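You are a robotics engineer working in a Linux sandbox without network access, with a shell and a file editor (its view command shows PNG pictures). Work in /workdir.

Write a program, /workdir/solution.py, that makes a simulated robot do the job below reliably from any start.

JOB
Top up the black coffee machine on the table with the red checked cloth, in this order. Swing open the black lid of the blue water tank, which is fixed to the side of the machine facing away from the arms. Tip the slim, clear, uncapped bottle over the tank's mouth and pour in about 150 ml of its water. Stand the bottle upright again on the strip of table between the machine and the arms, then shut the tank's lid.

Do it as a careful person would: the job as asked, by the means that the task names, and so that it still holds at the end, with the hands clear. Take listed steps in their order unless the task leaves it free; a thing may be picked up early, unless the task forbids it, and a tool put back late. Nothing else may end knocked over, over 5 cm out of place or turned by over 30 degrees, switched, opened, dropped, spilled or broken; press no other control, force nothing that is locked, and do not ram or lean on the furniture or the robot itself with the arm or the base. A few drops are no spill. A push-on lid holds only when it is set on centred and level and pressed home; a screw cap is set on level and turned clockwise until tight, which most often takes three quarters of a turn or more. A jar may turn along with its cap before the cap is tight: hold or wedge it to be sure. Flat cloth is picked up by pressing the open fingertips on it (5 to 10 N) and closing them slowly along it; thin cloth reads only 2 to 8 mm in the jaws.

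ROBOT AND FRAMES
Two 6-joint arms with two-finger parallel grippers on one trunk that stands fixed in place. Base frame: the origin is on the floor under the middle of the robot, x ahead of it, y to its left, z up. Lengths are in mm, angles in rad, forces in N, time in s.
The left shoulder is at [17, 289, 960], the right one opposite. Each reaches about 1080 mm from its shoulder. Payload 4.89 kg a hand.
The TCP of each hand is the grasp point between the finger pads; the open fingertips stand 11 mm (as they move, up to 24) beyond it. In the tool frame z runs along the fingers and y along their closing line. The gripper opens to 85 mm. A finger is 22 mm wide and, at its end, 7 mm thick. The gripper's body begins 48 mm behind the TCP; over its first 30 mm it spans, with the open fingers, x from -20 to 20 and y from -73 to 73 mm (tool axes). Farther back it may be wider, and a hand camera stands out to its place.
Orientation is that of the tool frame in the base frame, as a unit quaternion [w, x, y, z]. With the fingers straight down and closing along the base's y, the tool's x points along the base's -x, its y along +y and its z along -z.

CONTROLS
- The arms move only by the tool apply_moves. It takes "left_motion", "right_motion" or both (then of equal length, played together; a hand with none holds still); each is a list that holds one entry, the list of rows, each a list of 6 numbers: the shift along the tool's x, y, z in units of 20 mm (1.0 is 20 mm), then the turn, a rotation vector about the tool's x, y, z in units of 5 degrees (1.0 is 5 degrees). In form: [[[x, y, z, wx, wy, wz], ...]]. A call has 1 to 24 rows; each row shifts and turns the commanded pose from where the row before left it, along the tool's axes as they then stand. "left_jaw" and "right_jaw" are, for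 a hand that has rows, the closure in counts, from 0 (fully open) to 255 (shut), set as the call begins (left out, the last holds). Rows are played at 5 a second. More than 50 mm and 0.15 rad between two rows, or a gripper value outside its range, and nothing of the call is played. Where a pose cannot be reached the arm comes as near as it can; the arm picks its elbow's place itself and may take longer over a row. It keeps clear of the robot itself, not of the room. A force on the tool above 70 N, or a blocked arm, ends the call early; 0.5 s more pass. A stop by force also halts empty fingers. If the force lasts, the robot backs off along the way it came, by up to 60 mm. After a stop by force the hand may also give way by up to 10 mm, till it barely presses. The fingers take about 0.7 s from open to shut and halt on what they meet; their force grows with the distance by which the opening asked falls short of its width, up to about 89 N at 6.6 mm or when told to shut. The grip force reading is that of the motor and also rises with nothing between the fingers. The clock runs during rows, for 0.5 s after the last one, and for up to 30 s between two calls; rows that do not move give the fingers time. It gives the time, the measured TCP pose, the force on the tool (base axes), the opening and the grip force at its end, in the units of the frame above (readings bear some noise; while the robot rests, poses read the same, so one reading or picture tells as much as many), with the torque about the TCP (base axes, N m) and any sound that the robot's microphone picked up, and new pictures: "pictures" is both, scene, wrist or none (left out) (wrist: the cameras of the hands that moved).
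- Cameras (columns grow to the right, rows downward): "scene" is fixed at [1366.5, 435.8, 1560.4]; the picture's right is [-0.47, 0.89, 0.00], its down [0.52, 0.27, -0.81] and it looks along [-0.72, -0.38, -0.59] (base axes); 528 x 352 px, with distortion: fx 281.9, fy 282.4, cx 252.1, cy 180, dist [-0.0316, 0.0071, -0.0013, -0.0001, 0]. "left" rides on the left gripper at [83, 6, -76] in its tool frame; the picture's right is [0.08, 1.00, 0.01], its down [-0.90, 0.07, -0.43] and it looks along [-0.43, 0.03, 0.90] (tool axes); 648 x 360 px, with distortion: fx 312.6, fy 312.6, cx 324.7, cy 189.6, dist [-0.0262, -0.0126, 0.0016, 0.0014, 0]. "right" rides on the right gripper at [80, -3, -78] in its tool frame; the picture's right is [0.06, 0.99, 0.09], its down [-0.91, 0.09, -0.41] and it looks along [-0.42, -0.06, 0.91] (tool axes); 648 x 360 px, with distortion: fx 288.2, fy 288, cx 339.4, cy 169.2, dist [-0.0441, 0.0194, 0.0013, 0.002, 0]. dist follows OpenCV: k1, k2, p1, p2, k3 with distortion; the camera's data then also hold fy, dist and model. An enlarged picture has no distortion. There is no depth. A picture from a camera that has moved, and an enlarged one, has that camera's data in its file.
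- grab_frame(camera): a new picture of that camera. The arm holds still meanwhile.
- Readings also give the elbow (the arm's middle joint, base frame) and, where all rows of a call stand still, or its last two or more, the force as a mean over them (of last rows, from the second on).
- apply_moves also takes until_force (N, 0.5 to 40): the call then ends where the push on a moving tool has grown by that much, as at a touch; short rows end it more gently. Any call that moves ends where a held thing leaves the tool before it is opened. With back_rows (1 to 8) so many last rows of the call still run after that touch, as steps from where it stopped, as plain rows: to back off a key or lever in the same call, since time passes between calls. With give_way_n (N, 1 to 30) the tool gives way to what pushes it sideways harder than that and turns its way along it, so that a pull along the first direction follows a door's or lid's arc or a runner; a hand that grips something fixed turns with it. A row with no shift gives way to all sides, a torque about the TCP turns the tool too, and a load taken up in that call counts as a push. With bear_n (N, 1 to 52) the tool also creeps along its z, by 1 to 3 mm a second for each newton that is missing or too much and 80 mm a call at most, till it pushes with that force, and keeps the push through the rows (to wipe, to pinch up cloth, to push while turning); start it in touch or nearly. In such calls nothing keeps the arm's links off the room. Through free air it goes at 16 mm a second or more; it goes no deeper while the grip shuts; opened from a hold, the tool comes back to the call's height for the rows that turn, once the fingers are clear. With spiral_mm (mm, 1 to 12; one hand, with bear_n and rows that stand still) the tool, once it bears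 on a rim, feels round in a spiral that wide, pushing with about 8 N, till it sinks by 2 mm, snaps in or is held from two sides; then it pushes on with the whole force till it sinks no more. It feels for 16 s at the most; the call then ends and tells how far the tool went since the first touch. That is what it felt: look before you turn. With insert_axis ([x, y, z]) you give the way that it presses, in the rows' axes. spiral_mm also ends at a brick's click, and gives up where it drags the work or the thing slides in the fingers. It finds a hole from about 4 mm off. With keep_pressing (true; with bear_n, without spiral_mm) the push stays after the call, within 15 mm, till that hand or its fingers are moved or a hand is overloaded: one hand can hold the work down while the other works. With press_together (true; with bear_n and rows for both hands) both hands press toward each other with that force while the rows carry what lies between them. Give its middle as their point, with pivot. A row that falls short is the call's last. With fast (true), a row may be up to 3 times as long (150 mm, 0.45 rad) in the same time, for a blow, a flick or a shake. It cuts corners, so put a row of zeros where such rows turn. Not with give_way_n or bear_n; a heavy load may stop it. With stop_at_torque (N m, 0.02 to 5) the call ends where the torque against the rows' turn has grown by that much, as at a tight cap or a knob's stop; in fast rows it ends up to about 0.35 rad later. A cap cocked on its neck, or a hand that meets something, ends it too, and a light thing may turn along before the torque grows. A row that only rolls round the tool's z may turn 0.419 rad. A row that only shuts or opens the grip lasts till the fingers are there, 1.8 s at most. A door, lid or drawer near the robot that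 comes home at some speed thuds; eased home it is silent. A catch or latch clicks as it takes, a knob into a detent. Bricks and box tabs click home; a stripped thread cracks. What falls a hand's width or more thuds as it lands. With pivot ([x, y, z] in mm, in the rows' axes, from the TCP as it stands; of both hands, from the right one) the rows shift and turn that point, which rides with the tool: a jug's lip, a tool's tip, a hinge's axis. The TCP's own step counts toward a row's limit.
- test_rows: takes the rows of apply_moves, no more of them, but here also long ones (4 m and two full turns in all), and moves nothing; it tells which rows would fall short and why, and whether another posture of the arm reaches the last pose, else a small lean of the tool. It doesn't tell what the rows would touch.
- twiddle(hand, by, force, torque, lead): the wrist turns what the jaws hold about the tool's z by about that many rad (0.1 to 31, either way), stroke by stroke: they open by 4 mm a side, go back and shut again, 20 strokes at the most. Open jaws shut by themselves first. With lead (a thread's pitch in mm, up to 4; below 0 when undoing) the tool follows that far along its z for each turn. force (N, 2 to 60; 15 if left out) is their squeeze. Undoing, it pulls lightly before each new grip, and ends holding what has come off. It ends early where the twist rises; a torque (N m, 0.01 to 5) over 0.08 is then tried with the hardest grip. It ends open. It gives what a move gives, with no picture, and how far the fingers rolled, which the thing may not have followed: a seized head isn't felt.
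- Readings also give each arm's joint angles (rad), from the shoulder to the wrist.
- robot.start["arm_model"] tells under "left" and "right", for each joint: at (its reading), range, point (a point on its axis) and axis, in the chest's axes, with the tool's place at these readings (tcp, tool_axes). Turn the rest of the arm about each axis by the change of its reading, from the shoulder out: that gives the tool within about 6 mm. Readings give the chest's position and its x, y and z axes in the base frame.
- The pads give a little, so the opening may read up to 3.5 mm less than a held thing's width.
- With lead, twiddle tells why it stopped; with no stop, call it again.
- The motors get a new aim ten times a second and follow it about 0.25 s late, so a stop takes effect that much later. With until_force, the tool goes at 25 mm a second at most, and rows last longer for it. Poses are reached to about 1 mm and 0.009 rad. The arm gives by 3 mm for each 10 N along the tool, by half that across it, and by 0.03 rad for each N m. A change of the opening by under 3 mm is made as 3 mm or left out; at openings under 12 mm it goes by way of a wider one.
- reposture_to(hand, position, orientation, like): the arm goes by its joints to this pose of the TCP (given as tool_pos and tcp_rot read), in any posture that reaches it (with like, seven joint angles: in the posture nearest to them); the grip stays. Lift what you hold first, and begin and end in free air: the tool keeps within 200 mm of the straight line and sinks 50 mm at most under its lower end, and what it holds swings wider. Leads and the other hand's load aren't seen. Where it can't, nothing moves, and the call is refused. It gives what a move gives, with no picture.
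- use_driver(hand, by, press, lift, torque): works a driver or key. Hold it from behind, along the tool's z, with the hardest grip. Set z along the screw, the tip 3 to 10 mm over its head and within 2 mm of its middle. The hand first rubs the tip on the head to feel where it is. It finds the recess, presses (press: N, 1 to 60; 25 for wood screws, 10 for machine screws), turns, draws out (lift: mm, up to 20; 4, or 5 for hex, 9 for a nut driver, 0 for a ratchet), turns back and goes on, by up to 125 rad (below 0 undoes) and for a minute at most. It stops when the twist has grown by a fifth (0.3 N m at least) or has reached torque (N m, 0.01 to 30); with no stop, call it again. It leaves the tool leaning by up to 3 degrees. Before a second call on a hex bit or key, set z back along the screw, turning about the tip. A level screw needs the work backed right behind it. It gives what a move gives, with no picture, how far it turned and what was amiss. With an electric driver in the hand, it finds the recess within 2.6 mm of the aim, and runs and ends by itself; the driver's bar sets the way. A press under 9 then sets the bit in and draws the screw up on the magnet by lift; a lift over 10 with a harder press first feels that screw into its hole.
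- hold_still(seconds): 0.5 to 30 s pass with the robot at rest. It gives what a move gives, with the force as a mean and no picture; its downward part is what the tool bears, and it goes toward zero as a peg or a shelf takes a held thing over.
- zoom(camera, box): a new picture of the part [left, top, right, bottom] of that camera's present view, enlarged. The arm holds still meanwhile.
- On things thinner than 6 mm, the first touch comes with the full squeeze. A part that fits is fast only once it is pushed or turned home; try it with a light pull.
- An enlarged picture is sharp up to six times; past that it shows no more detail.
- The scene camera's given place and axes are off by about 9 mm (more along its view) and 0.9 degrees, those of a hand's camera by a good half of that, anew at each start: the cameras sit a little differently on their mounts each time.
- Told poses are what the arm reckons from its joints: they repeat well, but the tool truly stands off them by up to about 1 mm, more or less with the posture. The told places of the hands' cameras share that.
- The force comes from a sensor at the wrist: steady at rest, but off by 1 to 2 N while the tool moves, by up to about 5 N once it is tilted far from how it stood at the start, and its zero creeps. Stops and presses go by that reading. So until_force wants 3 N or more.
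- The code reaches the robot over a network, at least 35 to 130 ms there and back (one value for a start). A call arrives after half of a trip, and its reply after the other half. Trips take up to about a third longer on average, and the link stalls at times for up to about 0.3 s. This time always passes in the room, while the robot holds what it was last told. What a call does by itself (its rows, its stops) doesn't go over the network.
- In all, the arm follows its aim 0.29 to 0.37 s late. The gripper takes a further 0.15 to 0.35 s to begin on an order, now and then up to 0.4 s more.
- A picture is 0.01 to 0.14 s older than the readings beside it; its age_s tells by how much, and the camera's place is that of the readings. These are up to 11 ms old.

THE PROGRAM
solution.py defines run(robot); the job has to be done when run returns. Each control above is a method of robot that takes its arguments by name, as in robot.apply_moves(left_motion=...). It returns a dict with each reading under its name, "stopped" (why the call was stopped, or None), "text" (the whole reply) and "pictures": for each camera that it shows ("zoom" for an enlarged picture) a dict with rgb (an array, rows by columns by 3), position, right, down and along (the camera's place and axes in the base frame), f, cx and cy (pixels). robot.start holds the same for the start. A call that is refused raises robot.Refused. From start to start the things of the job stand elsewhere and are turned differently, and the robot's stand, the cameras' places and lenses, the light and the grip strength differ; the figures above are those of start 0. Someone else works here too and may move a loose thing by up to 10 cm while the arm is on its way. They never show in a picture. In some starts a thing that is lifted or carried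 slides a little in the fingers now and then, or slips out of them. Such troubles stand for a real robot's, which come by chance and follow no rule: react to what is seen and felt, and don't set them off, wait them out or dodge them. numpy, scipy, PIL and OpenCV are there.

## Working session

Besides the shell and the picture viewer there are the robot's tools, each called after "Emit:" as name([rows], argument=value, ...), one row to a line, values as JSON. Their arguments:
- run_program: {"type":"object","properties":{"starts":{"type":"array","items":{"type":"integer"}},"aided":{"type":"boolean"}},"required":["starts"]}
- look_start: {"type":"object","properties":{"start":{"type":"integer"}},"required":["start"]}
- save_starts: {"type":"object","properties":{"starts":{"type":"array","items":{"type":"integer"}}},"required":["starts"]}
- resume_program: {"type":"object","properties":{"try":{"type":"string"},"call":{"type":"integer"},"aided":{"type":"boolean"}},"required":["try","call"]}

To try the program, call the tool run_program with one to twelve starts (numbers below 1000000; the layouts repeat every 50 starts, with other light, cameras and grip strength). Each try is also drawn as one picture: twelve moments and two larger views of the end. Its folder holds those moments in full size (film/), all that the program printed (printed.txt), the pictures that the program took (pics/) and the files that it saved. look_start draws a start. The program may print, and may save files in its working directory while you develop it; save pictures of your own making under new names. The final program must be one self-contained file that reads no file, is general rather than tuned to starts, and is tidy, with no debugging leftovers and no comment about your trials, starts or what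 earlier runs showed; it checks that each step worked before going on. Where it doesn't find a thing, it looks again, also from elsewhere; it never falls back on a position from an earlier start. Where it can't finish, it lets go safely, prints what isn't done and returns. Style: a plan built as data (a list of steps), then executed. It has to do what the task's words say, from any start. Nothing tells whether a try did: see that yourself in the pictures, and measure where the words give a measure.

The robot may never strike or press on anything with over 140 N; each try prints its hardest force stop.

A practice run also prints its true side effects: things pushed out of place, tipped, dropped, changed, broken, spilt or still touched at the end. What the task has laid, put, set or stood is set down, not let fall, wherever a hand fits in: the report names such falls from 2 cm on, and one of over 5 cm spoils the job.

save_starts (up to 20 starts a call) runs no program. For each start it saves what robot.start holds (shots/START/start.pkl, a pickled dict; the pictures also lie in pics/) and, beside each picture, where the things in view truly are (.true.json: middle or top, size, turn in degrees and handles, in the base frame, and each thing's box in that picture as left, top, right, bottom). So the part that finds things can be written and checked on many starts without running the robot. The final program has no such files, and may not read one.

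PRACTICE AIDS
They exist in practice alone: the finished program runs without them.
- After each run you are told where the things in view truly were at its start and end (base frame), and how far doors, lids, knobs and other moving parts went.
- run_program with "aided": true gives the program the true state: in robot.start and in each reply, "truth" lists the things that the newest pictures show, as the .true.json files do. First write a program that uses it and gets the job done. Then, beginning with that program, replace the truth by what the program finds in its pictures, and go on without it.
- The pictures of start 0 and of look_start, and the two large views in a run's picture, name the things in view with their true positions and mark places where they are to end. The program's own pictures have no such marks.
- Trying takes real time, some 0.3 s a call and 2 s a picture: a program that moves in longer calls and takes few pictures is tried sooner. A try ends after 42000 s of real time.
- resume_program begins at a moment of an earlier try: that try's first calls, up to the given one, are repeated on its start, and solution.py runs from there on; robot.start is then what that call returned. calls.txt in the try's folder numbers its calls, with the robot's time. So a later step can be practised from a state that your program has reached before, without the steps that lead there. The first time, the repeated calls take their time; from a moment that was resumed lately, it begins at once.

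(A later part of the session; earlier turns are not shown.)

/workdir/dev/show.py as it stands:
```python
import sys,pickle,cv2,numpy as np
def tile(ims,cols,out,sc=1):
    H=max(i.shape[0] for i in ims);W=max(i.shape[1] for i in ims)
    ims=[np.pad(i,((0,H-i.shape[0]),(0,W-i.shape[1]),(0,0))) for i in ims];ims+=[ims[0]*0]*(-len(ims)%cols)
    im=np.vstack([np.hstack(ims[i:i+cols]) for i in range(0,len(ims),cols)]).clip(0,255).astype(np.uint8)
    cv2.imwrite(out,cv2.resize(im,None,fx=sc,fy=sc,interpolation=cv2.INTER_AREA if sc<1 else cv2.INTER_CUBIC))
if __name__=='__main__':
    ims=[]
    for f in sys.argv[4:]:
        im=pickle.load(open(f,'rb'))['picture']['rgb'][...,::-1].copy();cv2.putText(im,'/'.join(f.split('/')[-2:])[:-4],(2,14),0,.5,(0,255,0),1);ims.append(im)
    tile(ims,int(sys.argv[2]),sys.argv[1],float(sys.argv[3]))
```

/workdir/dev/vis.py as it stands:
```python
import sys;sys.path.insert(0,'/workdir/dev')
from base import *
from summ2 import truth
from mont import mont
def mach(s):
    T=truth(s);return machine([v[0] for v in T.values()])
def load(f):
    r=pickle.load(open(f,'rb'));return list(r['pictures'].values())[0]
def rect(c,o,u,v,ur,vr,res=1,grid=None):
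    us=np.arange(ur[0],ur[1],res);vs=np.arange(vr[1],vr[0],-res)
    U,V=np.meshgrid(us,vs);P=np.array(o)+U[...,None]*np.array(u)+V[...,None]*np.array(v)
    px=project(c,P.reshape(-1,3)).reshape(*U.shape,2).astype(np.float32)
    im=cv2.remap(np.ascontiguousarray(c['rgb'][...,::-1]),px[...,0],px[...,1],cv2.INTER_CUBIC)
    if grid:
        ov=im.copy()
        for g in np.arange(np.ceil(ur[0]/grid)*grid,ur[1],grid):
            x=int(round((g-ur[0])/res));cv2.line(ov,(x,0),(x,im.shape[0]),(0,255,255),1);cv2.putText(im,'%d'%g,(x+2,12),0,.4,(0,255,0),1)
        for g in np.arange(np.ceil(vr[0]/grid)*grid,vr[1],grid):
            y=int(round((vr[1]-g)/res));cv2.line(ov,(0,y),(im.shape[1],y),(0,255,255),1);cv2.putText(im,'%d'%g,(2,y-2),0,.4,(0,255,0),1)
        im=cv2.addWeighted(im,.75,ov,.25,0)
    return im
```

```bash
cd /workdir && cat src/p6_see.py src/p7_bottle.py
```

```text
# ---------------------------------------------------------------- pictures

FAINT_EDGE, CHANCE_EDGES = 0.1, 0.1


class View:
    """One picture. Its camera's pose is the told one, put right by the camera's entry in mounts."""

    def __init__(self, camera, picture, mounts):
        self.camera, self.mounts = camera, mounts
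        self.rgb = np.asarray(picture["rgb"], np.float32)
        axes = np.column_stack([picture["right"], picture["down"], picture["along"]])
        self.told = make_pose(picture["position"], Rotation.from_matrix(axes).as_matrix())
        self.focus = np.array([picture["f"], picture.get("fy") or picture["f"]])
        self.centre = np.array([picture["cx"], picture["cy"]])
        self.dist = np.zeros(5) if picture.get("dist") is None else np.asarray(picture["dist"])
        self.redness = (self.rgb[..., 0] - self.rgb[..., 1]) / (self.rgb[..., 0] + self.rgb[..., 1] + 30)
        self.green = self.rgb[..., 1].copy()
        tone = cv2.GaussianBlur(np.sqrt(self.rgb + 10), (0, 0), 1.0)
        down, right = np.gradient(tone, axis=(0, 1))
        slope = right + 1j * down
        edges = -(slope ** 2).sum(-1) / ((np.abs(slope) ** 2).sum(-1) + FAINT_EDGE ** 2)
        self.edges = np.dstack([edges.real, edges.imag])

    @property
    def pose(self):
        return self.told @ twist(self.mounts[self.camera])

    def pixels(self, points):
        """Where points of the base frame appear; NaN if they lie behind or far beside the camera."""
        x, y, z = np.moveaxis(carry(np.linalg.inv(self.pose), points), -1, 0)
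        z = np.where(z > 0.45 * np.hypot(x, y), z, np.nan)
        x, y = x / z, y / z
        k1, k2, p1, p2, k3 = self.dist
        r = x * x + y * y
        gain = 1 + r * (k1 + r * (k2 + r * k3))
        bent = [x * gain + 2 * p1 * x * y + p2 * (r + 2 * x * x), y * gain + 2 * p2 * x * y + p1 * (r + 2 * y * y)]
        return np.stack(bent, -1) * self.focus + self.centre

    def along_edges(self, points, tangents):
        """For points of curves: near 1 where an edge of the picture runs along the curve, NaN out of view."""
        pixels = self.pixels(points)
        x, y = np.moveaxis(self.pixels(points + tangents) - pixels, -1, 0)
        edge_x, edge_y = np.moveaxis(sample(self.edges, pixels), -1, 0)
        strength = np.hypot(edge_x, edge_y) + 1e-9
        agreement = (edge_x * (x * x - y * y) + edge_y * 2 * x * y) / (strength * (x * x + y * y) + 1e-12)
        return strength * np.maximum(agreement, 0) ** 8


def sample(image, pixels):
    """The image's values at pixels, NaN outside it."""
    flat = np.nan_to_num(pixels, nan=-9).reshape(len(pixels), -1, 2).astype(np.float32)
    values = cv2.remap(image, flat, None, cv2.INTER_LINEAR, borderMode=cv2.BORDER_CONSTANT, borderValue=(np.nan,) * 4)
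    return values.reshape(pixels.shape[:-1] + image.shape[2:])


# ---------------------------------------------------------------- finding the table and the machine

CHECK = np.array([39.5, 38.5])
CLOTH = shift(5.2, -124.6, TABLE_Z) @ np.diag([*CHECK, 1, 1])
CELL = 12
USUAL_TABLE = shift(600, 0, 720)
MOUNT_DOUBT = np.array([4.0, 4.0, 6.0, 0.45 * DEG, 0.45 * DEG, 0.45 * DEG])


def floor_plan(frame, reach, step):
    """A square of points in a frame's x-y plane, indexed by x and y."""
    line = np.arange(-reach + step / 2, reach, step)
    return carry(frame, np.stack([*np.meshgrid(line, line, indexing="ij"), np.zeros((len(line),) * 2)], -1))


def read_checks(view, machine, reach=10):
    """For points of the table's plane (machine frame): the checks' two waves, and whether they show clean."""
    points = floor_plan(CLOTH, reach, 1 / CELL)
    redness = sample(view.redness, view.pixels(carry(machine, points)))
    shown = ndimage.minimum_filter(np.isfinite(redness), CELL + 1, mode="constant")
    redness = np.nan_to_num(redness).astype(float)
    window = np.r_[0.5, np.ones(CELL - 1), 0.5] / CELL

    def mean(values):
        return cv2.sepFilter2D(values, -1, window, window)

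    phase = 2 * np.pi * carry(np.linalg.inv(CLOTH), points)[..., :2]
    waves = mean(redness[..., None] * np.cos(phase)) + 1j * mean(redness[..., None] * np.sin(phase))
    power = np.abs(waves).prod(-1)
    clean = shown & (4 * power > 0.72 * (mean(redness ** 2) - mean(redness) ** 2)) & (power > 0.03 ** 2)
    if clean.any():
        clean &= power > 0.35 * np.median(power[clean])
    return points, waves, clean, shown


def on_table(points, margin):
    low, high = np.add(TABLE_TOP[0::2], margin), np.subtract(TABLE_TOP[1::2], margin)
    return np.all((points[..., :2] > low) & (points[..., :2] < high), -1)


def in_sight(eye, points, margin=15.0):
    """Whether points of the table's plane lie on its top and clear of the machine, as seen from eye."""
    boxes = np.array(MACHINE_BOXES + [TANK_BOX]) + margin / 2 * np.array([-1, 1, -1, 1, -1, 0])
    return on_table(points, margin) & ~hidden(eye, points, boxes)


def sight_weights(clean, shown):
    """How much each point speaks for lying on the cloth and in sight."""
    return np.where(clean, 1.0, -0.5 * shown)


def spot_machine(views):
    """The machine's rough pose, from the run of the checks and from where they show."""
    pitch, bins = 4.0, 1024
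    frequency = np.add.outer(*np.outer([1, 1j], np.fft.fftshift(np.fft.fftfreq(bins, pitch))[1:]))
    guesses = []
    for view in views:
        redness = np.nan_to_num(sample(view.redness, view.pixels(floor_plan(USUAL_TABLE, 700, pitch))))
        spectrum = np.abs(np.fft.fftshift(np.fft.fft2(redness, (bins, bins))))[1:, 1:]
        spectrum *= np.rot90(spectrum) * (np.abs(np.abs(frequency) * CHECK.mean() - 1) < 0.2)
        peak, eye = frequency.flat[spectrum.argmax()], view.pose[2, 3]
        guesses.append((spectrum.max(), np.angle(peak), eye - (eye - USUAL_TABLE[2, 3]) * abs(peak) * CHECK.mean()))
    _, yaw, height = max(guesses)
    frame = shift(*USUAL_TABLE[:2, 3], height) @ turn(2, yaw) @ np.linalg.inv(MAP_MIDDLE)
    readings = [[part[::CELL // 2, ::CELL // 2] for part in read_checks(view, frame, 18)] for view in views]
    bare = np.vstack([points[clean] for points, _, clean, _ in readings])
    if len(bare) < 60:
        raise Failed("the checked cloth is not in view")
    middle = np.percentile(bare, [2, 98], axis=0).mean(0)

    def placed(choices):
        x, y, quarters = choices.T
        return shift(*middle) @ shift(x, y, 0) @ turn(2, np.floor(quarters) * np.pi / 2) @ np.linalg.inv(MAP_MIDDLE)

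    def rate(choices):
        back, merit = np.linalg.inv(placed(choices)).astype(np.float32), 0
        for view, (points, _, clean, shown) in zip(views, readings):
            near = shown & (np.abs(points - middle).max(-1) < 370)
            marks = np.vstack([carry(np.linalg.inv(frame), view.pose[:3, 3]), points[near]]).astype(np.float32)
            marks = carry(back, marks)
            merit = merit + in_sight(marks[:, :1], marks[:, 1:]) @ sight_weights(clean, shown)[near]
        return merit / len(bare)

    found = [best_of(rate, [(-110, 110), (-110, 110), (k, k)], 100, 4, 30) for k in range(4)]
    DEBUG[:] = sorted(f[0] for f in found), len(bare)
    return frame @ placed(max(found, key=lambda pair: pair[0])[1])


def match_checks(view, machine):
    """Points of the cloth (machine frame) and the pixels at which they show."""
    points, waves, clean, shown = (part[::CELL // 2, ::CELL // 2] for part in read_checks(view, machine))
    if clean.sum() < 20:
        return np.zeros((0, 3)), np.zeros((0, 2))
    eye, mean = carry(np.linalg.inv(machine), view.pose[:3, 3]), waves[clean].mean(0)
    slips = np.pad((np.angle(mean) / (2 * np.pi) + grid([-1, 0, 1], [-1, 0, 1])) * CHECK, ((0, 0), (0, 1)))[:, None]
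    sighted = in_sight(eye - slips, points[shown] - slips)
    best = np.argmax(sighted @ sight_weights(clean, shown)[shown] - (slips ** 2).sum((1, 2)) / 12 ** 2)
    clean[shown] &= sighted[best]
    warp = np.pad(np.angle(waves[clean] / mean) / (2 * np.pi) * CHECK, ((0, 0), (0, 1)))
    return points[clean] - slips[best] - warp, view.pixels(carry(machine, points[clean]))


def fit_machine(views, machine):
    """The machine's pose that fits the checks in all views; the cameras' mounts are put right on the way.

    Also returns how far the checks are off in the worst view, in pixels.
    """
    mounts = views[0].mounts

    def misses(guess):
        mounts.update(zip(mounts, guess[4:].reshape(-1, 6) * MOUNT_DOUBT))
        pose = machine @ shift(*guess[:3]) @ turn(2, guess[3] * DEG)
        return [np.nan_to_num(view.pixels(carry(pose, points)) - pixels) for view, (points, pixels) in matches]

    def costs(guess):
        return np.r_[np.vstack(misses(guess)).ravel() / 0.3, guess[4:] * 0.5]

    for _ in range(3):
        matches = [(view, match_checks(view, machine)) for view in views]
        guess = np.r_[np.zeros(4), (np.array(list(mounts.values())) / MOUNT_DOUBT).ravel()]
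        guess = optimize.least_squares(costs, guess, loss="soft_l1", max_nfev=30).x
        worst = max(np.median(np.hypot(*miss.T)) for miss in misses(guess) if len(miss))
        machine = machine @ shift(*guess[:3]) @ turn(2, guess[3] * DEG)
    return machine, worst


def map_clutter(views, machine, bottle):
    """For each cell of the table's map, the distance to the nearest part of the top not seen bare."""
    cells = floor_plan(MAP_MIDDLE, MAP_REACH, MAP_STEP)
    pattern = -np.clip(2 * np.cos(2 * np.pi * carry(np.linalg.inv(CLOTH), cells)[..., :2]), -1, 1).sum(-1)
    mean = partial(ndimage.gaussian_filter, sigma=1.7)

    def spread(a, b):
        return mean(a * b) - mean(a) * mean(b)

    bare = ~on_table(cells, 20) | (np.linalg.norm(cells[..., :2] - bottle, axis=-1) < BOTTLE_RADIUS + 15)
    for view in views:
        tone = np.log(sample(view.rgb.sum(-1), view.pixels(carry(machine, cells))) + 40).astype(float)
        bare |= spread(tone, pattern) > 0.9 * np.sqrt(spread(pattern, pattern) * (spread(tone, tone) + 1e-3))
    return ndimage.distance_transform_edt(~ndimage.binary_opening(~bare)) * MAP_STEP


# ---------------------------------------------------------------- finding the bottle and its water

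OFFS=(-3.5,1);HZ=.35
def radial(bearings):
    return np.stack([np.cos(bearings), np.sin(bearings), np.zeros_like(bearings)], -1)


def outline(eyes):
    """Points, tangents and outward directions of the bottle's outline from each eye, in the bottle frame."""
    x, y, z = eyes.T[..., None]
    bearing, away = np.arctan2(y, x), np.hypot(x, y)
    heights = np.arange(13, BOTTLE_HEIGHT, 5.0)
    radii = np.interp(heights, *BOTTLE_SHAPE.T)
    slopes = np.interp(heights + 1, *BOTTLE_SHAPE.T) - radii
    with np.errstate(invalid="ignore"):
        aside = np.arccos((radii - slopes * (heights - z)) * np.cos(FACET / 2) / away)
    parts = []
    for side in -1, 1:
        outward = radial(np.round((bearing + side * aside) / FACET) * FACET)
        parts.append([outward * radii[:, None] + heights[:, None] * Z, outward * slopes[:, None] + Z, outward])
    rim, foot = np.linspace(-2.9, 2.9, 14), np.linspace(-1.1, 1.1, 14)
    from_above = away * np.cos(foot) - BOTTLE_RADIUS < 0.75 * z
    for arc, corner in (rim, BOTTLE_SHAPE[-1] - 0.7), (foot, BOTTLE_SHAPE[from_above.astype(int)]):
        outward = radial(bearing + arc)
        parts.append([outward * 0.98 * corner[..., 1:] + corner[..., :1] * Z, np.cross(outward, Z), outward])
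    return np.concatenate(parts, 2)


def outline_match(view, poses, machine):
    """How well a bottle at each of the poses fits a view: its outline has edges, and its haze pales what is behind."""
    points, tangents, outward = outline((np.linalg.inv(poses) @ view.pose)[:, :3, 3])
    inside, outside = (view.pixels(carry(poses, points + side * outward)) for side in OFFS)
    within, without = sample(view.green, inside), sample(view.green, outside)
    haze = np.clip(4 * (within - without) / (within + without + 10), -1, 1)
    vivid = np.clip((sample(view.redness, inside) - 0.22) / 0.12, 0, 1) + np.clip((45 - within) / 25, 0, 1)
    points, tangents = carry(poses, points), tangents @ np.swapaxes(poses[:, :3, :3], 1, 2)
    match = view.along_edges(points, tangents) - CHANCE_EDGES + HZ * haze - vivid
    back = np.linalg.inv(machine)
    match[hidden(carry(back, view.pose[:3, 3]), carry(back, points), MACHINE_BOXES[:1])] = 0
    return np.nan_to_num(match).mean(1)


def spot_bottle(room, views, around, reach):
    """How surely, and at which spot within reach of another, the views show the bottle standing."""
    def rate(choices):
        poses = room.standing(choices.T) @ turn(2, choices[:, 2] if choices.shape[1] > 2 else 0)
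        return np.mean([outline_match(view, poses, room.machine) for view in views], 0)

    if reach > 5:
        _, around = best_of(rate, np.add.outer(around, [-reach, reach]), reach ** 2 // 5, 2, 200, [around], 2 / reach)
    merit, choice = best_of(rate, [*np.add.outer(around, [-5, 5]), (0, FACET)], 400, 5, 100)
    return merit, choice[:2]


def see_grip(room, views, tool, grip):
    """How surely, and by which grip near the given one, the views show the bottle held by a tool at this pose."""
    def grips(slides):
        x, y, z, pitch, yaw = slides.T
        return shift(*grip[:3, 3]) @ turn(1, pitch) @ turn(0, yaw) @ shift(x, y, z) @ shift(*-grip[:3, 3]) @ grip

    def rate(slides):
        poses = tool @ np.linalg.inv(grips(slides))
        match = np.mean([outline_match(view, poses, room.machine) for view in views], 0)
        return match - 0.03 * np.linalg.norm(slides / reach, axis=1)

    reach = np.array([20, 2, 25, 14 * DEG, 1 * DEG])
    merit, slide = best_of(rate, np.c_[-reach, reach], 6000, 10, 300, [np.zeros(5)], 0.08)
    return merit, grips(slide)


BORE = np.array([[2.5, 31.0], [9.5, 36.2], [130, 36.2], [175, 17.0], [195, 17.0]])
SLICES = np.arange(BORE[0, 0] + 0.25, BOTTLE_HEIGHT, 0.5)


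def water_volume(tilt, levels):
    """What a bottle at this tilt holds up to levels above the middle of its foot."""
    radii = np.interp(SLICES, *BORE.T)
    share = np.clip(np.subtract.outer(levels, SLICES * np.cos(tilt)) / (radii * max(np.sin(tilt), 0.01)), -1, 1)
    return (np.arccos(-share) + share * np.sqrt(1 - share ** 2)) @ radii ** 2 * 0.5 / 1000


def inner_wall():
    """Points evenly strewn over the bottle's inner wall and floor, and the normals there."""
    count = 150000
    heights, floor = RNG.uniform(BORE[0, 0] - BORE[0, 1] / 2, BORE[3, 0], count), BORE[0, 0]
    outward = turn(2, RNG.uniform(0, 2 * np.pi, count))[:, :3, 0]
    radii = np.interp(heights, *BORE.T) * np.sqrt(1 - np.maximum(floor - heights, 0) * 2 / BORE[0, 1])
    slopes = np.interp(heights + 0.5, *BORE.T) - np.interp(heights - 0.5, *BORE.T)
    normals = np.where((heights < floor)[:, None], Z, outward - slopes[:, None] * Z)
    return outward * radii[:, None] + np.maximum(heights, floor)[:, None] * Z, normals


VOLUMES = np.arange(4.0, 420.0)


def water_match(view, pose):
    """For each of the VOLUMES, how well the line where so much water meets the wall fits the view."""
    points, normals = inner_wall()
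    points, tangents = carry(pose, points), np.cross(normals @ pose[:3, :3].T, Z)
    match = view.along_edges(points.reshape(500, -1, 3), tangents.reshape(500, -1, 3)).ravel()
    levels = np.arange(-40, 140, 0.25)
    bins = np.searchsorted(levels + 0.125, points[:, 2] - pose[2, 3])
    weights = np.linalg.norm(tangents, axis=1)
    total, length = (ndimage.gaussian_filter1d(np.bincount(bins, values, len(levels))[:len(levels)], 1.5)
                     for values in (np.nan_to_num(match - CHANCE_EDGES) * weights, weights))
    return np.interp(VOLUMES, water_volume(np.arccos(min(pose[2, 2], 1)), levels), total / (length + 30))
```

```bash
cd /workdir && cat src/p8_job.py; cat dev/rec.py dev/lib.py dev/t_grip.py
```

```text
# ---------------------------------------------------------------- the job

AMOUNT = 150.0
GRIP_WIDTH = 68.0
LATCH_FORCE = 60.0
BOTTLE_SEEN = 0.2


class Job:
    """The steps of the job, and what they have found out."""

    def __init__(self, robot):
        self.hands = Hands(robot)
        self.mounts = {camera: np.zeros(6) for camera in ("scene", *SIDES)}
        self.eyes = {hand: np.linalg.inv(self.hands.pose(hand)) @ self.look(hand).told for hand in SIDES}
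        self.room = Room(machine=shift(5000, 0, 0))
        self.leg = self.grip = self.filling = None
        self.poured = 0.0

    # ------------------------------------------------------------ getting about and looking

    def room_for(self, hand, later=()):
        """The room with the other arm in it, as it stands and at the joint angles that it takes later."""
        joints = np.vstack([self.hands.joints(OTHER[hand]), *later])
        return replace(self.room, other_arm=np.concatenate(arm_balls(OTHER[hand], joints, hand_balls(OPEN)), -2))

    def go(self, hand, joints):
        here = solve_arm(hand, self.hands.pose(hand))
        if np.abs(joints - here).max() < 0.02:
            return
        if self.grip is not None and hand == self.leg.hand:
            way = self.room_for(hand).route(hand, here, joints, laden_balls(self.grip), self.grip)
            self.hands.swing(hand, way, pace=0.6)
        else:
            balls = hand_balls(min(self.hands.width(hand), OPEN))
            self.hands.swing(hand, self.room_for(hand).route(hand, here, joints, balls))

    def look(self, camera, at=None):
        """A new view; enlarged on the bottle's size if the subject that the camera faces is given."""
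        if at is None:
            return View(camera, self.hands.look(camera), self.mounts)
        away = (self.room.machine @ at.middle - self.hands.pose(camera) @ self.eyes[camera])[:3, 3]
        return View(camera, self.hands.look_closer(camera, 270 / np.linalg.norm(away)), self.mounts)

    def face(self, hand, subject, before=(), near=None, later=()):
        """Bring a hand's camera to where it sees the subject."""
        near = self.hands.joints(hand) if near is None else near
        self.go(hand, choose_view(self.room_for(hand, later), hand, self.eyes[hand], subject, near, before))

    def park(self):
        for hand in SIDES:
            self.go(hand, PARKED)

    # ------------------------------------------------------------ the table and the machine

    def survey(self):
        """Find the machine, the bottle and the bare parts of the table; learn how the cameras sit."""
        views = [self.look(camera) for camera in self.mounts]
        self.room.machine, _ = fit_machine(views, spot_machine(views))
        points = floor_plan(MAP_MIDDLE, 270, 77).reshape(-1, 3)
        table = Subject(MAP_MIDDLE, points[in_sight(points + Z, points)], (5 * DEG, 55 * DEG), (480, 750))
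        for hand in SIDES:
            self.go(OTHER[hand], PARKED)
            for _ in range(4):
                self.face(hand, table, [view for view in views if view.camera == hand])
                views.append(self.look(hand))
            self.room.machine, miss = fit_machine(views, self.room.machine)
        print('miss',miss)
        merit, self.room.bottle = spot_bottle(self.room, views[3:], MAP_MIDDLE[:2, 3], 250)
        print('bottle',merit,self.room.bottle)
        self.room.clutter = map_clutter(views, self.room.machine, self.room.bottle)

    # ------------------------------------------------------------ the lid

    def reach_lid(self, side, angle):
        """Set shut fingertips just below (side -1) or above (1) where the handle is at this angle."""
        stroke = max((choose_stroke(self.room, hand, side) for hand in SIDES), key=lambda stroke: stroke.merit)
        if stroke.merit <= 0:
            raise Failed("no hand has room at the lid")
        self.go(OTHER[stroke.hand], PARKED)
        self.hands.set_jaw(stroke.hand, SHUT)
        touch = stroke.poses(self.room.machine, angle)[0]
        self.go(stroke.hand, solve_arm(stroke.hand, touch @ BACK_OFF))
        if self.hands.glide(stroke.hand, [touch], mm=5, until_force=6):
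            self.hands.glide(stroke.hand, [touch @ BACK_OFF], mm=8)
            raise Failed("something is in the way at the lid")
        return stroke

    def sweep(self, stroke, start, end, step, **options):
        """Push along the lid's arc; returns whether that was stopped, and the angle reached."""
        angles = np.linspace(start, end, int(np.ceil(abs(end - start) / step)) + 1)[1:]
        stopped = self.hands.glide(stroke.hand, stroke.poses(self.room.machine, angles), mm=10, **options)
        angles = np.arange(-15, 95, 0.25) * DEG
        away = (stroke.poses(self.room.machine, angles) - self.hands.pose(stroke.hand))[:, :3, 3]
        return stopped, angles[np.linalg.norm(away, axis=1).argmin()]

    def work_latch(self, stroke, angles):
        """Push on bit by bit till the latch clicks or the push gets too hard; returns that and the angle reached."""
        rest = self.hands.force(stroke.hand)
        for start, end in zip(angles, angles[1:]):
            stopped, angle = self.sweep(stroke, start, end, 0.75 * DEG)
            heard = self.hands.reading["text"]
            push = np.linalg.norm(self.hands.force(stroke.hand) - rest)
            if "click" in heard + self.hands.reading["text"] and stroke.side > 0:
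                return "clicked", angle
            if stopped or push > LATCH_FORCE:
                return "stuck", angle
        return "free", angle

    def leave_lid(self, stroke, angle):
        touch = stroke.poses(self.room.machine, angle + stroke.side * 4 * DEG)[0]
        self.hands.glide(stroke.hand, [touch, touch @ BACK_OFF], mm=8)

    def open_lid(self):
        """Lift the lid by its handle till it is felt to stand at its stop."""
        stroke = self.reach_lid(-1, -LID_LEAD)
        latch, angle = self.work_latch(stroke, np.linspace(-LID_LEAD, 12 * DEG, 11))
        stopped = latch == "stuck"
        for end, step, force in (70 * DEG, 2 * DEG, 15), (LID_OPEN + 8 * DEG, 0.75 * DEG, 6):
            if not stopped:
                stopped, angle = self.sweep(stroke, angle, end, step, until_force=force)
        self.leave_lid(stroke, angle)
        if not stopped or abs(angle - LID_OPEN) > 6 * DEG:
            raise Failed("the lid did not come to its stop")
        self.room.lid_angles = (LID_OPEN,)
        self.go(stroke.hand, PARKED)
        self.hands.set_jaw(stroke.hand, OPEN)

    def shut_lid(self):
        """Swing the lid down by its handle and press till its latch clicks."""
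        stroke = self.reach_lid(1, LID_OPEN + LID_LEAD)
        stopped, angle = self.sweep(stroke, LID_OPEN + LID_LEAD, 6 * DEG, 2 * DEG, until_force=15)
        latch = "stuck"
        if not stopped:
            latch, angle = self.work_latch(stroke, np.arange(6, -17, -1) * DEG)
        self.leave_lid(stroke, max(angle, 0))
        if latch != "clicked":
            raise Failed("the lid did not click shut")
        self.room.lid_angles = (0.0,)

    # ------------------------------------------------------------ the bottle

    def stance(self, grip, spot):
        """The tool's pose with the bottle standing at this spot."""
        room = replace(self.room_for(self.leg.hand), bottle=None)
        merits, spins, _ = choose_stances(room, self.leg.hand, grip, spot[None], 3 * DEG)
        if merits[0] <= 0:
            raise Failed(f"the {self.leg.hand} hand has no room at the bottle's place")
        return room.standing(spot) @ turn(2, spins[0]) @ grip

    def recheck_bottle(self, views):
        """Bring the bottle's place up to date; returns how far that changed it."""
        merit, spot = spot_bottle(self.room, views, self.room.bottle, 130)
        moved, self.room.bottle = np.linalg.norm(spot - self.room.bottle), spot
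        return moved

    def pick_up(self):
        hands, hand, grip = self.hands, self.leg.hand, self.leg.grip
        self.go(OTHER[hand], PARKED)
        views = []
        for _ in range(2):
            subject = bottle_subject(shift(*self.room.bottle, TABLE_Z), (45 * DEG, 80 * DEG), (300, 480))
            self.face(hand, subject, views, solve_arm(hand, self.stance(grip, self.room.bottle)))
            self.recheck_bottle([self.look(hand)])
            views.append(self.look(hand, subject))
        for _ in range(4):
            self.go(hand, solve_arm(hand, self.stance(grip, self.room.bottle) @ STAND_OFF))
            if self.recheck_bottle([self.look(hand)]) < 8:
                break
        pose = hands.pose(hand)
        for back in (50, 0):
            pose[:3, 3] = carry(self.room.standing(self.room.bottle), grip[:3, 3])
            if hands.glide(hand, [pose @ shift(0, 0, -back - 35), pose @ shift(0, 0, -back)], mm=5, until_force=5):
                raise Failed("something is in the way at the bottle")
            view = self.look(hand)
            if back:
                self.recheck_bottle([view])
        empty = hands.force(hand, 2)
        hands.set_jaw(hand, GRIP_WIDTH)
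        print('grip', hands.width(hand), hands.reading[hand + '_gripper_force'], hands.force(hand) - empty)
        self.grip, self.room.bottle = grip, None
        hands.glide(hand, [LIFT @ pose], mm=10)
        print('weight', hands.force(hand, 2) - empty, hands.width(hand))

    def put_down(self):
        hands, hand = self.hands, self.leg.hand
        self.go(OTHER[hand], PARKED)
        pose = self.stance(self.grip, self.leg.spot)
        self.go(hand, solve_arm(hand, LIFT @ pose))
        bottle = pose @ np.linalg.inv(self.grip)
        self.recheck_grip([self.look(hand)])
        pose = bottle @ self.grip
        hands.glide(hand, [LIFT @ pose], mm=5, rad=0.03)
        touched = hands.glide(hand, [shift(0, 0, -25) @ pose], mm=2, until_force=4)
        print('down', bool(touched), hands.pose(hand)[2, 3] - pose[2, 3])
        hands.set_jaw(hand, OPEN)
        self.grip, self.room.bottle = None, self.leg.spot
        hands.glide(hand, [hands.aim[hand] @ STAND_OFF], mm=8)
        self.recheck_bottle([self.look(hand)])

    def recheck_grip(self, views):
        merit, self.grip = see_grip(self.room, views, self.hands.pose(self.leg.hand), self.grip)

    def take_bottle(self):
        for self.leg in choose_legs(self.room, with_pour=True):
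            print(self.leg.hand, self.leg.grip[2], self.leg.spot, self.leg.tipping)
            self.pick_up()
            if self.leg.tipping is not None:
                return
            self.put_down()

    def tip(self, start, end, step=3 * DEG):
        tilts = np.linspace(start, end, int(np.ceil(abs(end - start) / step)) + 1)
        stopped = self.hands.glide(self.leg.hand, self.room.machine @ tipped(self.leg.tipping, tilts) @ self.grip)
        if stopped:
            raise Failed(f"the bottle could not be tipped: {stopped}")

    def pour(self):
        hand, watcher = self.leg.hand, OTHER[self.leg.hand]
        poses = tipped(self.leg.tipping, TILTS)
        joints = solve_arm(hand, self.room.machine @ poses @ self.grip)
        self.go(hand, joints[0])
        subject = bottle_subject(tipped(self.leg.tipping, 52 * DEG)[0], (62 * DEG, 105 * DEG), (340, 720))
        self.face(watcher, subject, later=joints)
        for tilt, seconds in PULSES + [(None, None)]:
            match = []
            for start, end in (60, 45), (45, 60):
                if match or self.filling is not None:
                    self.tip(start * DEG, end * DEG)
                self.hands.force(hand, 1)
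                views = [self.look(hand), self.look(watcher, subject)]
                self.recheck_grip(views)
                match += [water_match(view, self.hands.pose(hand) @ np.linalg.inv(self.grip)) for view in views]
            self.filling = VOLUMES[np.mean(match, 0).argmax()]
            print('WATER', self.filling, np.mean(match, 0).max().round(2), VOLUMES[np.argmax(match, 1)], np.max(match, 1))
            if tilt is None:
                break
            self.tip(60 * DEG, tilt * DEG)
            self.hands.force(hand, seconds)
            print('PULSE', tilt, seconds, np.arccos((self.hands.pose(hand) @ np.linalg.inv(self.grip))[2, 2]) / DEG)
            self.tip(tilt * DEG, 60 * DEG)
        self.tip(60 * DEG, 45 * DEG)

    def stand_bottle(self):
        self.put_down()
        if not on_strip(self.leg.spot):
            for self.leg in choose_legs(self.room, with_pour=False):
                self.pick_up()
                self.put_down()

import pickle,sys,time
np.set_printoptions(suppress=True,linewidth=200,precision=2)
PULSES=[]
class Spy:
    def __init__(s,robot):
        s.robot=robot;s.start=robot.start;s.truth={t['name']:t for t in robot.start.get('truth',[])};s.fresh=[]
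    def __getattr__(s,k):
        f=getattr(s.robot,k)
        if k not in('grab_frame','zoom'):return f
        def g(**kw):
            r=f(**kw);s.truth.update({t['name']:t for t in r.get('truth',[])});s.fresh=[t['name'] for t in r.get('truth',[])];return r
        return g
class Rec(Job):
    n=0
    def look(s,camera,at=None):
        pic=[];h=s.hands;a,b=Hands.look,Hands.look_closer
        h.look=lambda *x:pic.append(a(h,*x)) or pic[-1];h.look_closer=lambda *x:pic.append(b(h,*x)) or pic[-1]
        v=Job.look(s,camera,at);f=sys._getframe(1)
        while f.f_code.co_name[0]=='<':f=f.f_back
        tag=f.f_code.co_name
        if tag!='__init__':
            pickle.dump(dict(tag=tag,zoom=at is not None,camera=camera,picture=pic[0],truth=dict(h.robot.truth),fresh=h.robot.fresh,reading={k:v for k,v in h.reading.items() if k not in('pictures','truth')},grip=s.grip,hand=s.leg and s.leg.hand,grip0=s.leg and s.leg.grip,bottle=s.room.bottle),open(f'{s.n:03d}_{tag}_{camera}.pkl','wb'));s.n+=1
        return v
    def survey(s):
        Job.survey(s);T=s.hands.robot.truth;pickle.dump((s.room.machine,s.mounts),open('cal.pk','wb'))
        if 'water tank lid' in T:print('machine err',carry(np.linalg.inv(s.room.machine),[T['water tank lid']['pivot'],T['coffee table']['top']]).ravel(),'bottle err',s.room.bottle-s.true_spot(),'lid',T['water tank lid']['now'])
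    def true_spot(s):return carry(np.linalg.inv(s.room.machine),s.hands.robot.truth['soda bottle']['centre'])[:2]
    def recheck_bottle(s,views):
        old=s.room.bottle;me,sp=spot_bottle(s.room,views,old,130);t=s.true_spot();print(s.n-1,'bottle %.2f'%me,sp-t,s.hands.robot.truth['soda bottle']['yaw'],'MOVED %s'%(t-old) if np.linalg.norm(t-old)>6 else '')
        s.room.bottle=sp if np.linalg.norm(sp-t)<4 else t
        return np.linalg.norm(s.room.bottle-old)
    def recheck_grip(s,views):
        tool=s.hands.pose(s.leg.hand);b=s.hands.robot.truth['soda bottle'];me,g=see_grip(s.room,views,tool,s.grip)
        def err(g):
            B=tool@np.linalg.inv(g);return np.r_[carry(np.linalg.inv(B),b['centre'])-[0,0,97.5],b['tilt']-np.arccos(min(1,B[2,2]))/DEG]
        print(s.n-1,'grip %.2f'%me,err(g),'first',err(s.leg.grip),s.hands.width(s.leg.hand))
        if np.abs(err(g)).max()<max(np.abs(err(s.grip)).max(),2.5):s.grip=g
def run(robot):
    r=np.random.default_rng(int(abs(robot.start['left_tool_pos'][0])*10));t=r.uniform(86,91)
    for k in range(4):PULSES.append((round(t,1),float(r.choice([1,3,6]))));t+=r.uniform(0,3.5)
    j=Rec(Spy(robot))
    for f in(j.survey,j.open_lid,j.take_bottle,j.pour,j.stand_bottle,j.shut_lid,j.park):
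        t=time.time();f();print('--',f.__name__,round(time.time()-t),j.hands.reading['t'])
import sys,glob;sys.path.insert(0,'/workdir/dev')
import pickle,time
from vis import mach,rect,mont,load
for f in sorted(glob.glob('/workdir/src/p*.py')): exec(compile(open(f).read(),f,'exec'))
np.set_printoptions(suppress=True,linewidth=200,precision=2)
def true_room(s):
    P,M,T=mach(s%50);m=make_pose(P,M)
    return Room(m,bottle=carry(np.linalg.inv(m),T['soda bottle']['centre'])[:2]),T
def start_of(s): return pickle.load(open(f'/workdir/shots/{s}/start.pkl','rb'))
def run_of(d,pat='*'):
    return [dict(pickle.load(open(f,'rb')),file=f) for f in sorted(glob.glob(f'/workdir/runs/{d}/{pat}.pkl'))]
from show import tile
def calibrated(d):
    import os
    R=run_of(d);mounts={c:np.zeros(6) for c in ('scene','left','right')}
    f=f'/workdir/runs/{d}/cal.pk'
    if os.path.exists(f):m,mo=pickle.load(open(f,'rb'));mounts.update(mo)
    else:
        views=[View(r['camera'],r['picture'],mounts) for r in R if r['tag'] in('start','survey')]
        m=spot_machine(views[:3]);m,w=fit_machine(views[:3],m);m,w=fit_machine(views,m);pickle.dump((m,mounts),open(f,'wb'))
    return R,m,mounts
def tool_of(r,hand):
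    class Rb:start=r['reading']
    return Hands(Rb).pose(hand)
def true_spot(r,m):return carry(np.linalg.inv(m),r['truth']['soda bottle']['centre'])[:2]
def standing_views(runs):
    for d in runs:
        R,m,mounts=calibrated(d)
        for r in R:
            if r['tag'] in('near','far','at','pick_up','put_down','find_bottle') and r.get('grip') is None:
                v=View(r['camera'],r['picture'],mounts);b=true_spot(r,m);P=Room(m).standing(b);e=(np.linalg.inv(P)@v.pose)[:3,3]
                yield r,v,m,b,e
def draw(v,P,k=2,im=None,col=(0,255,0)):
    pt=outline((np.linalg.inv(P)@v.pose)[None,:3,3])[0][0]
    if im is None:im=cv2.resize(255*(v.rgb[...,::-1]/255)**.75,None,fx=k,fy=k,interpolation=cv2.INTER_CUBIC)
    for q in v.pixels(carry(P,pt)):
        if np.isfinite(q).all():cv2.circle(im,tuple(int(round(x)) for x in q*k+(k-1)/2),2,col,-1)
    return im
from lib import *
def fit(room,S,grip,spin=0):
    def grips(sl):
        x,y,z,pitch,yaw=sl.T[:5]
        return shift(*grip[:3,3])@turn(1,pitch)@turn(0,yaw)@shift(x,y,z)@shift(*-grip[:3,3])@grip
    def poses(sl,v,tool,w):
        P=tool@np.linalg.inv(grips(sl))@turn(2,sl[:,7])
        if w:P[:,:3,3]+=sl[:,5:7]@v.pose[:3,:2].T
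        return P
    def rate(sl):
        return np.mean([outline_match(v,poses(sl,v,t,w),room.machine) for v,t,w in S],0)-0.01*np.linalg.norm((sl/reach)[:,:7],axis=1)
    reach=np.array([12,2,15,8*DEG,1*DEG,4,4,spin*DEG+1e-9])
    me,sl=best_of(rate,np.c_[-reach,reach],3000,16,300,[np.zeros(8)],.08)
    return me,sl,grips(sl),[poses(sl[None],*s)[0] for s in S]
ims=[]
for d in sys.argv[1:]:
    R,m,mounts=calibrated(d);room=Room(m);R=[r for r in R if r['tag']=='pour']
    for k in range(0,len(R),4):
      G=R[k:k+4];S=[(View(r['camera'],r['picture'],mounts),tool_of(r,r['hand']),r['zoom']) for r in G]
      for spin in(0,18):
        t=time.time();me,sl,g,P=fit(room,S,G[0]['grip0'],spin)
        def err(g):
            o=[]
            for r,s in zip(G,S):
                B=s[1]@np.linalg.inv(g);b=r['truth']['soda bottle'];o.append(np.r_[carry(np.linalg.inv(B),b['centre'])-[0,0,97.5],b['tilt']-np.arccos(B[2,2])/DEG])
            return np.mean(o,0)
        W=np.array([water_match(s[0],p) for s,p in zip(S,P)])
        print(d,k,'%.2f'%me,sl/[1,1,1,DEG,DEG,1,1,DEG],'err',err(g),VOLUMES[W.argmax(1)],W.max(1),'%.0fs'%(time.time()-t),flush=True)
      if k==0:ims+=[draw(s[0],p)[:,180:980] for s,p in zip(S,P)]
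tile(ims,4,'/workdir/pics/%s.png'%d,.62)
```

```bash
cd /workdir && ls runs; cat runs/016_start100/printed.txt | cut -c1-250; ls runs/016_start100 | head -80; python3 -c "
import pickle
r=pickle.load(open('/workdir/runs/016_start100/020_pour_left.pkl','rb')) if 0 else None
import glob
f=sorted(glob.glob('/workdir/runs/016_start100/*pour*'))[0]
r=pickle.load(open(f,'rb'))
for k,v in r['truth'].items(): print(v)
print(r['reading'])
"
```

```text
002_start1
004_start0
005_start8
007_start2
008_start2
009_start2
010_start2
011_start2
012_start2
013_start2
014_start2
015_start7
015_start9
016_start100
016_start104
miss 0.8684866847730677
bottle 0.4087312859527114 [-176.38 -255.86]
machine err [   1.47   -0.69   -0.6    -5.22 -317.64 -347.6 ] bottle err [1.34 0.26] lid 13.5
-- survey 144 71.6
-- open_lid 168 145.8
right [ -0.95   0.    -0.33 105.  ] [-195. -317.] [-1.42  1.08  1.11  1.37]
11 bottle 0.46 [-3.54 -0.2 ] 140.0 
13 bottle 0.61 [6.33 0.64] 140.0 
15 bottle 0.66 [12.07  3.16] 140.0 
16 bottle 0.59 [4.77 3.96] 140.0 
grip 77.6 78.6 [ 0.   -0.52  0.83]
weight [ 0.47  0.03 -3.76] 77.6
-- take_bottle 86 187.7
19 grip 0.33 [-0.34 -0.78 -2.41 -0.7 ] first [-0.1   0.73 -1.36 -1.7 ] 76.0
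21 grip 0.42 [-0.34 -0.66 -2.64 -0.39] first [-0.18  0.9  -1.95 -2.08] 76.0
WATER 235.0 0.24 [233. 233. 236. 238.] [0.17 0.29 0.28 0.25]
PULSE 86.9 1.0 86.92026549307958
23 grip 0.38 [-0.28 -1.36 -2.65 -0.23] first [-0.01  0.14 -1.41 -1.86] 76.0
25 grip 0.41 [-1.67 -0.61 -5.31 -0.68] first [-0.43  0.82 -2.04 -1.76] 76.0
WATER 229.0 0.24 [228. 230. 231. 229.] [0.21 0.27 0.24 0.27]
PULSE 87.7 1.0 87.74372868517914
27 grip 0.36 [-0.76 -0.97 -1.78 -0.17] first [-0.2   0.76 -1.2  -1.8 ] 76.0
29 grip 0.39 [-0.82 -0.72 -3.16  0.09] first [-0.39  0.93 -2.1  -1.51] 76.0
WATER 216.0 0.24 [217. 219. 214. 214.] [0.23 0.25 0.24 0.26]
PULSE 88.5 1.0 88.3602045629934
31 grip 0.38 [-0.78 -1.23 -2.98 -0.26] first [-0.12  0.32 -1.61 -1.72] 76.0
33 grip 0.41 [-1.28 -1.52 -5.14 -1.2 ] first [-0.47  0.09 -2.03 -2.35] 76.0
WATER 206.0 0.23 [205. 207. 208. 206.] [0.21 0.26 0.22 0.23]
PULSE 91.0 3.0 91.09137007918424
35 grip 0.39 [-0.96 -0.81 -3.48 -0.14] first [-0.36  0.9  -2.57 -2.79] 76.0
37 grip 0.39 [-0.95 -1.72 -2.88 -0.89] first [ 0.17 -0.09 -2.89 -3.5 ] 76.0
WATER 162.0 0.21 [162. 165. 158. 137.] [0.2  0.3  0.2  0.19]
-- pour 804 292.6
38 grip 0.44 [ 0.04 -2.03 -8.55 -1.74] first [ 0.78  0.49 -1.87 -4.96] 76.0
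down True 2.6291699149224996
39 bottle 0.63 [9.35 6.26] 154.0 
-- stand_bottle 122 335.1
-- shut_lid 136 388.5
-- park 12 393.3
000_survey_scene.pkl
001_survey_left.pkl
002_survey_right.pkl
003_survey_left.pkl
004_survey_left.pkl
005_survey_left.pkl
006_survey_left.pkl
007_survey_right.pkl
008_survey_right.pkl
009_survey_right.pkl
010_survey_right.pkl
011_pick_up_right.pkl
012_pick_up_right.pkl
013_pick_up_right.pkl
014_pick_up_right.pkl
015_pick_up_right.pkl
016_pick_up_right.pkl
017_pick_up_right.pkl
018_pour_right.pkl
019_pour_left.pkl
020_pour_right.pkl
021_pour_left.pkl
022_pour_right.pkl
023_pour_left.pkl
024_pour_right.pkl
025_pour_left.pkl
026_pour_right.pkl
027_pour_left.pkl
028_pour_right.pkl
029_pour_left.pkl
030_pour_right.pkl
031_pour_left.pkl
032_pour_right.pkl
033_pour_left.pkl
034_pour_right.pkl
035_pour_left.pkl
036_pour_right.pkl
037_pour_left.pkl
038_put_down_right.pkl
039_put_down_right.pkl
cal.pk
calls.txt
film
film.png
pics
printed.txt
solution.py
{'name': 'water tank lid', 'centre': [673.0, 155.0, 1127.0], 'handles': [[665.0, 165.0, 1200.0]], 'moves': 'turns', 'axis': [0.83, 0.56, 0.0], 'pivot': [657.0, 123.0, 1070.0], 'now': 80.0, 'shut_open': [0.0, 80.0]}
{'name': 'soda bottle', 'centre': [583.0, 260.0, 1168.0], 'size': [80.0, 76.0, 195.0], 'yaw': 120.0, 'tilt': 43, 'foot_top_z': [1067.0, 1269.0]}
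{'name': 'coffee machine water tank', 'centre': [653.0, 185.0, 926.0], 'size': [116.0, 174.0, 255.0], 'yaw': -56.0, 'tilt': 0, 'foot_top_z': [798.0, 1053.0]}
{'name': 'coffee table', 'top': [831.0, -142.0, 723.0], 'size': [480.0, 120.0], 'yaw': -146.0}
{'name': 'paper cup', 'centre': [658.0, 50.0, 1237.0], 'size': [71.0, 68.0, 85.0], 'yaw': 177.0, 'tilt': 180, 'foot_top_z': [1195.0, 1280.0]}
{'name': 'capsule flap', 'centre': [604.0, -24.0, 1032.0], 'handles': [[563.0, -52.0, 1032.0]], 'moves': 'turns', 'axis': [-0.56, 0.83, 0.0], 'pivot': [640.0, 1.0, 1032.0], 'now': -0.0, 'shut_open': [0.0, 85.0]}
{'name': 'small coffee button', 'centre': [698.0, -75.0, 1033.0], 'handles': [[695.0, -77.0, 1033.0]], 'moves': 'slides', 'axis': [0.83, 0.56, 0.0], 'now': -0.0, 'shut_open': [0.0, 4.0]}
{'name': 'large coffee button', 'centre': [698.0, -75.0, 993.0], 'handles': [[695.0, -77.0, 993.0]], 'moves': 'slides', 'axis': [0.83, 0.56, 0.0], 'now': -0.0, 'shut_open': [0.0, 4.0]}
{'name': 'hot water button', 'centre': [698.0, -75.0, 953.0], 'handles': [[695.0, -77.0, 953.0]], 'moves': 'slides', 'axis': [0.83, 0.56, 0.0], 'now': -0.0, 'shut_open': [0.0, 4.0]}
{'name': 'sugar sachet', 'centre': [785.0, 37.0, 1098.0], 'size': [62.0, 36.0, 6.0], 'yaw': 33.0, 'tilt': 0, 'foot_top_z': [1095.0, 1101.0]}
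{'name': 'wooden stirrer', 'centre': [792.0, 39.0, 1156.0], 'size': [140.0, 8.0, 2.0], 'yaw': 34.0, 'tilt': 0, 'foot_top_z': [1155.0, 1157.0]}
{'name': 'used capsule drawer', 'centre': [599.0, -27.0, 744.0], 'handles': [[538.0, -69.0, 753.0]], 'moves': 'slides', 'axis': [-0.83, -0.56, 0.0], 'now': 0.0, 'shut_open': [0.0, 100.0]}
{'name': 'coffee machine power switch', 'centre': [813.0, -54.0, 993.0], 'handles': [[818.0, -60.0, 993.0]], 'moves': 'turns', 'axis': [-0.56, 0.83, 0.0], 'pivot': [806.0, -43.0, 993.0], 'now': 90.0, 'shut_open': [0.0, 90.0]}
{'name': 'coffee capsule', 'centre': [933.0, -62.0, 735.0], 'size': [41.0, 41.0, 24.0], 'yaw': -163.0, 'tilt': 0, 'foot_top_z': [723.0, 746.0]}
{'stopped': None, 'text': 't: 210.4\nleft_tool_pos: [436.2, 395.4, 1394.7]\nleft_tcp_rot: [0.144, 0.105, 0.971, -0.159]\nleft_force: [1.1, 0.2, 1.8]\nleft_mean force: [1.16, 0.17, 1.76]\nleft_moment: [0.08, 0.22, -0.07]\nleft_width: 85.2\nleft_gripper_force: 0.0\nleft_joint angles: [-0.609, -0.272, 0.0, 1.171, 0.908, 1.138, -0.822]\nleft_elbow: [-29.9, 349.1, 1369.2]\nright_tool_pos: [587.4, 254.9, 1173.8]\nright_tcp_rot: [0.356, 0.074, 0.87, 0.332]\nright_force: [0.7, -2.4, -6.6]\nright_mean force: [0.67, -2.49, -6.7]\nright_moment: [0.34, -0.41, 0.26]\nright_width: 76.0\nright_gripper_force: 66.1\nright_joint angles: [0.778, 0.532, 0.0, 1.323, 2.871, 1.667, 0.895]\nright_elbow: [209.1, -264.0, 1325.9]\nchest position: [-0.0, -0.0, 960.0]\nchest axes: [[1.0, 0.0, -0.0001], [0.0, 1.0, 0.0], [0.0001, 0.0, 1.0]]', 't': 210.4, 'left_tool_pos': [436.2, 395.4, 1394.7], 'left_tcp_rot': [0.144, 0.105, 0.971, -0.159], 'left_force': [1.1, 0.2, 1.8], 'left_mean force': [1.16, 0.17, 1.76], 'left_moment': [0.08, 0.22, -0.07], 'left_width': 85.2, 'left_gripper_force': 0.0, 'left_joint angles': [-0.609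, -0.272, 0.0, 1.171, 0.908, 1.138, -0.822], 'left_elbow': [-29.9, 349.1, 1369.2], 'right_tool_pos': [587.4, 254.9, 1173.8], 'right_tcp_rot': [0.356, 0.074, 0.87, 0.332], 'right_force': [0.7, -2.4, -6.6], 'right_mean force': [0.67, -2.49, -6.7], 'right_moment': [0.34, -0.41, 0.26], 'right_width': 76.0, 'right_gripper_force': 66.1, 'right_joint angles': [0.778, 0.532, 0.0, 1.323, 2.871, 1.667, 0.895], 'right_elbow': [209.1, -264.0, 1325.9], 'chest position': [-0.0, -0.0, 960.0], 'chest axes': [[1.0, 0.0, -0.0001], [0.0, 1.0, 0.0], [0.0001, 0.0, 1.0]]}
```

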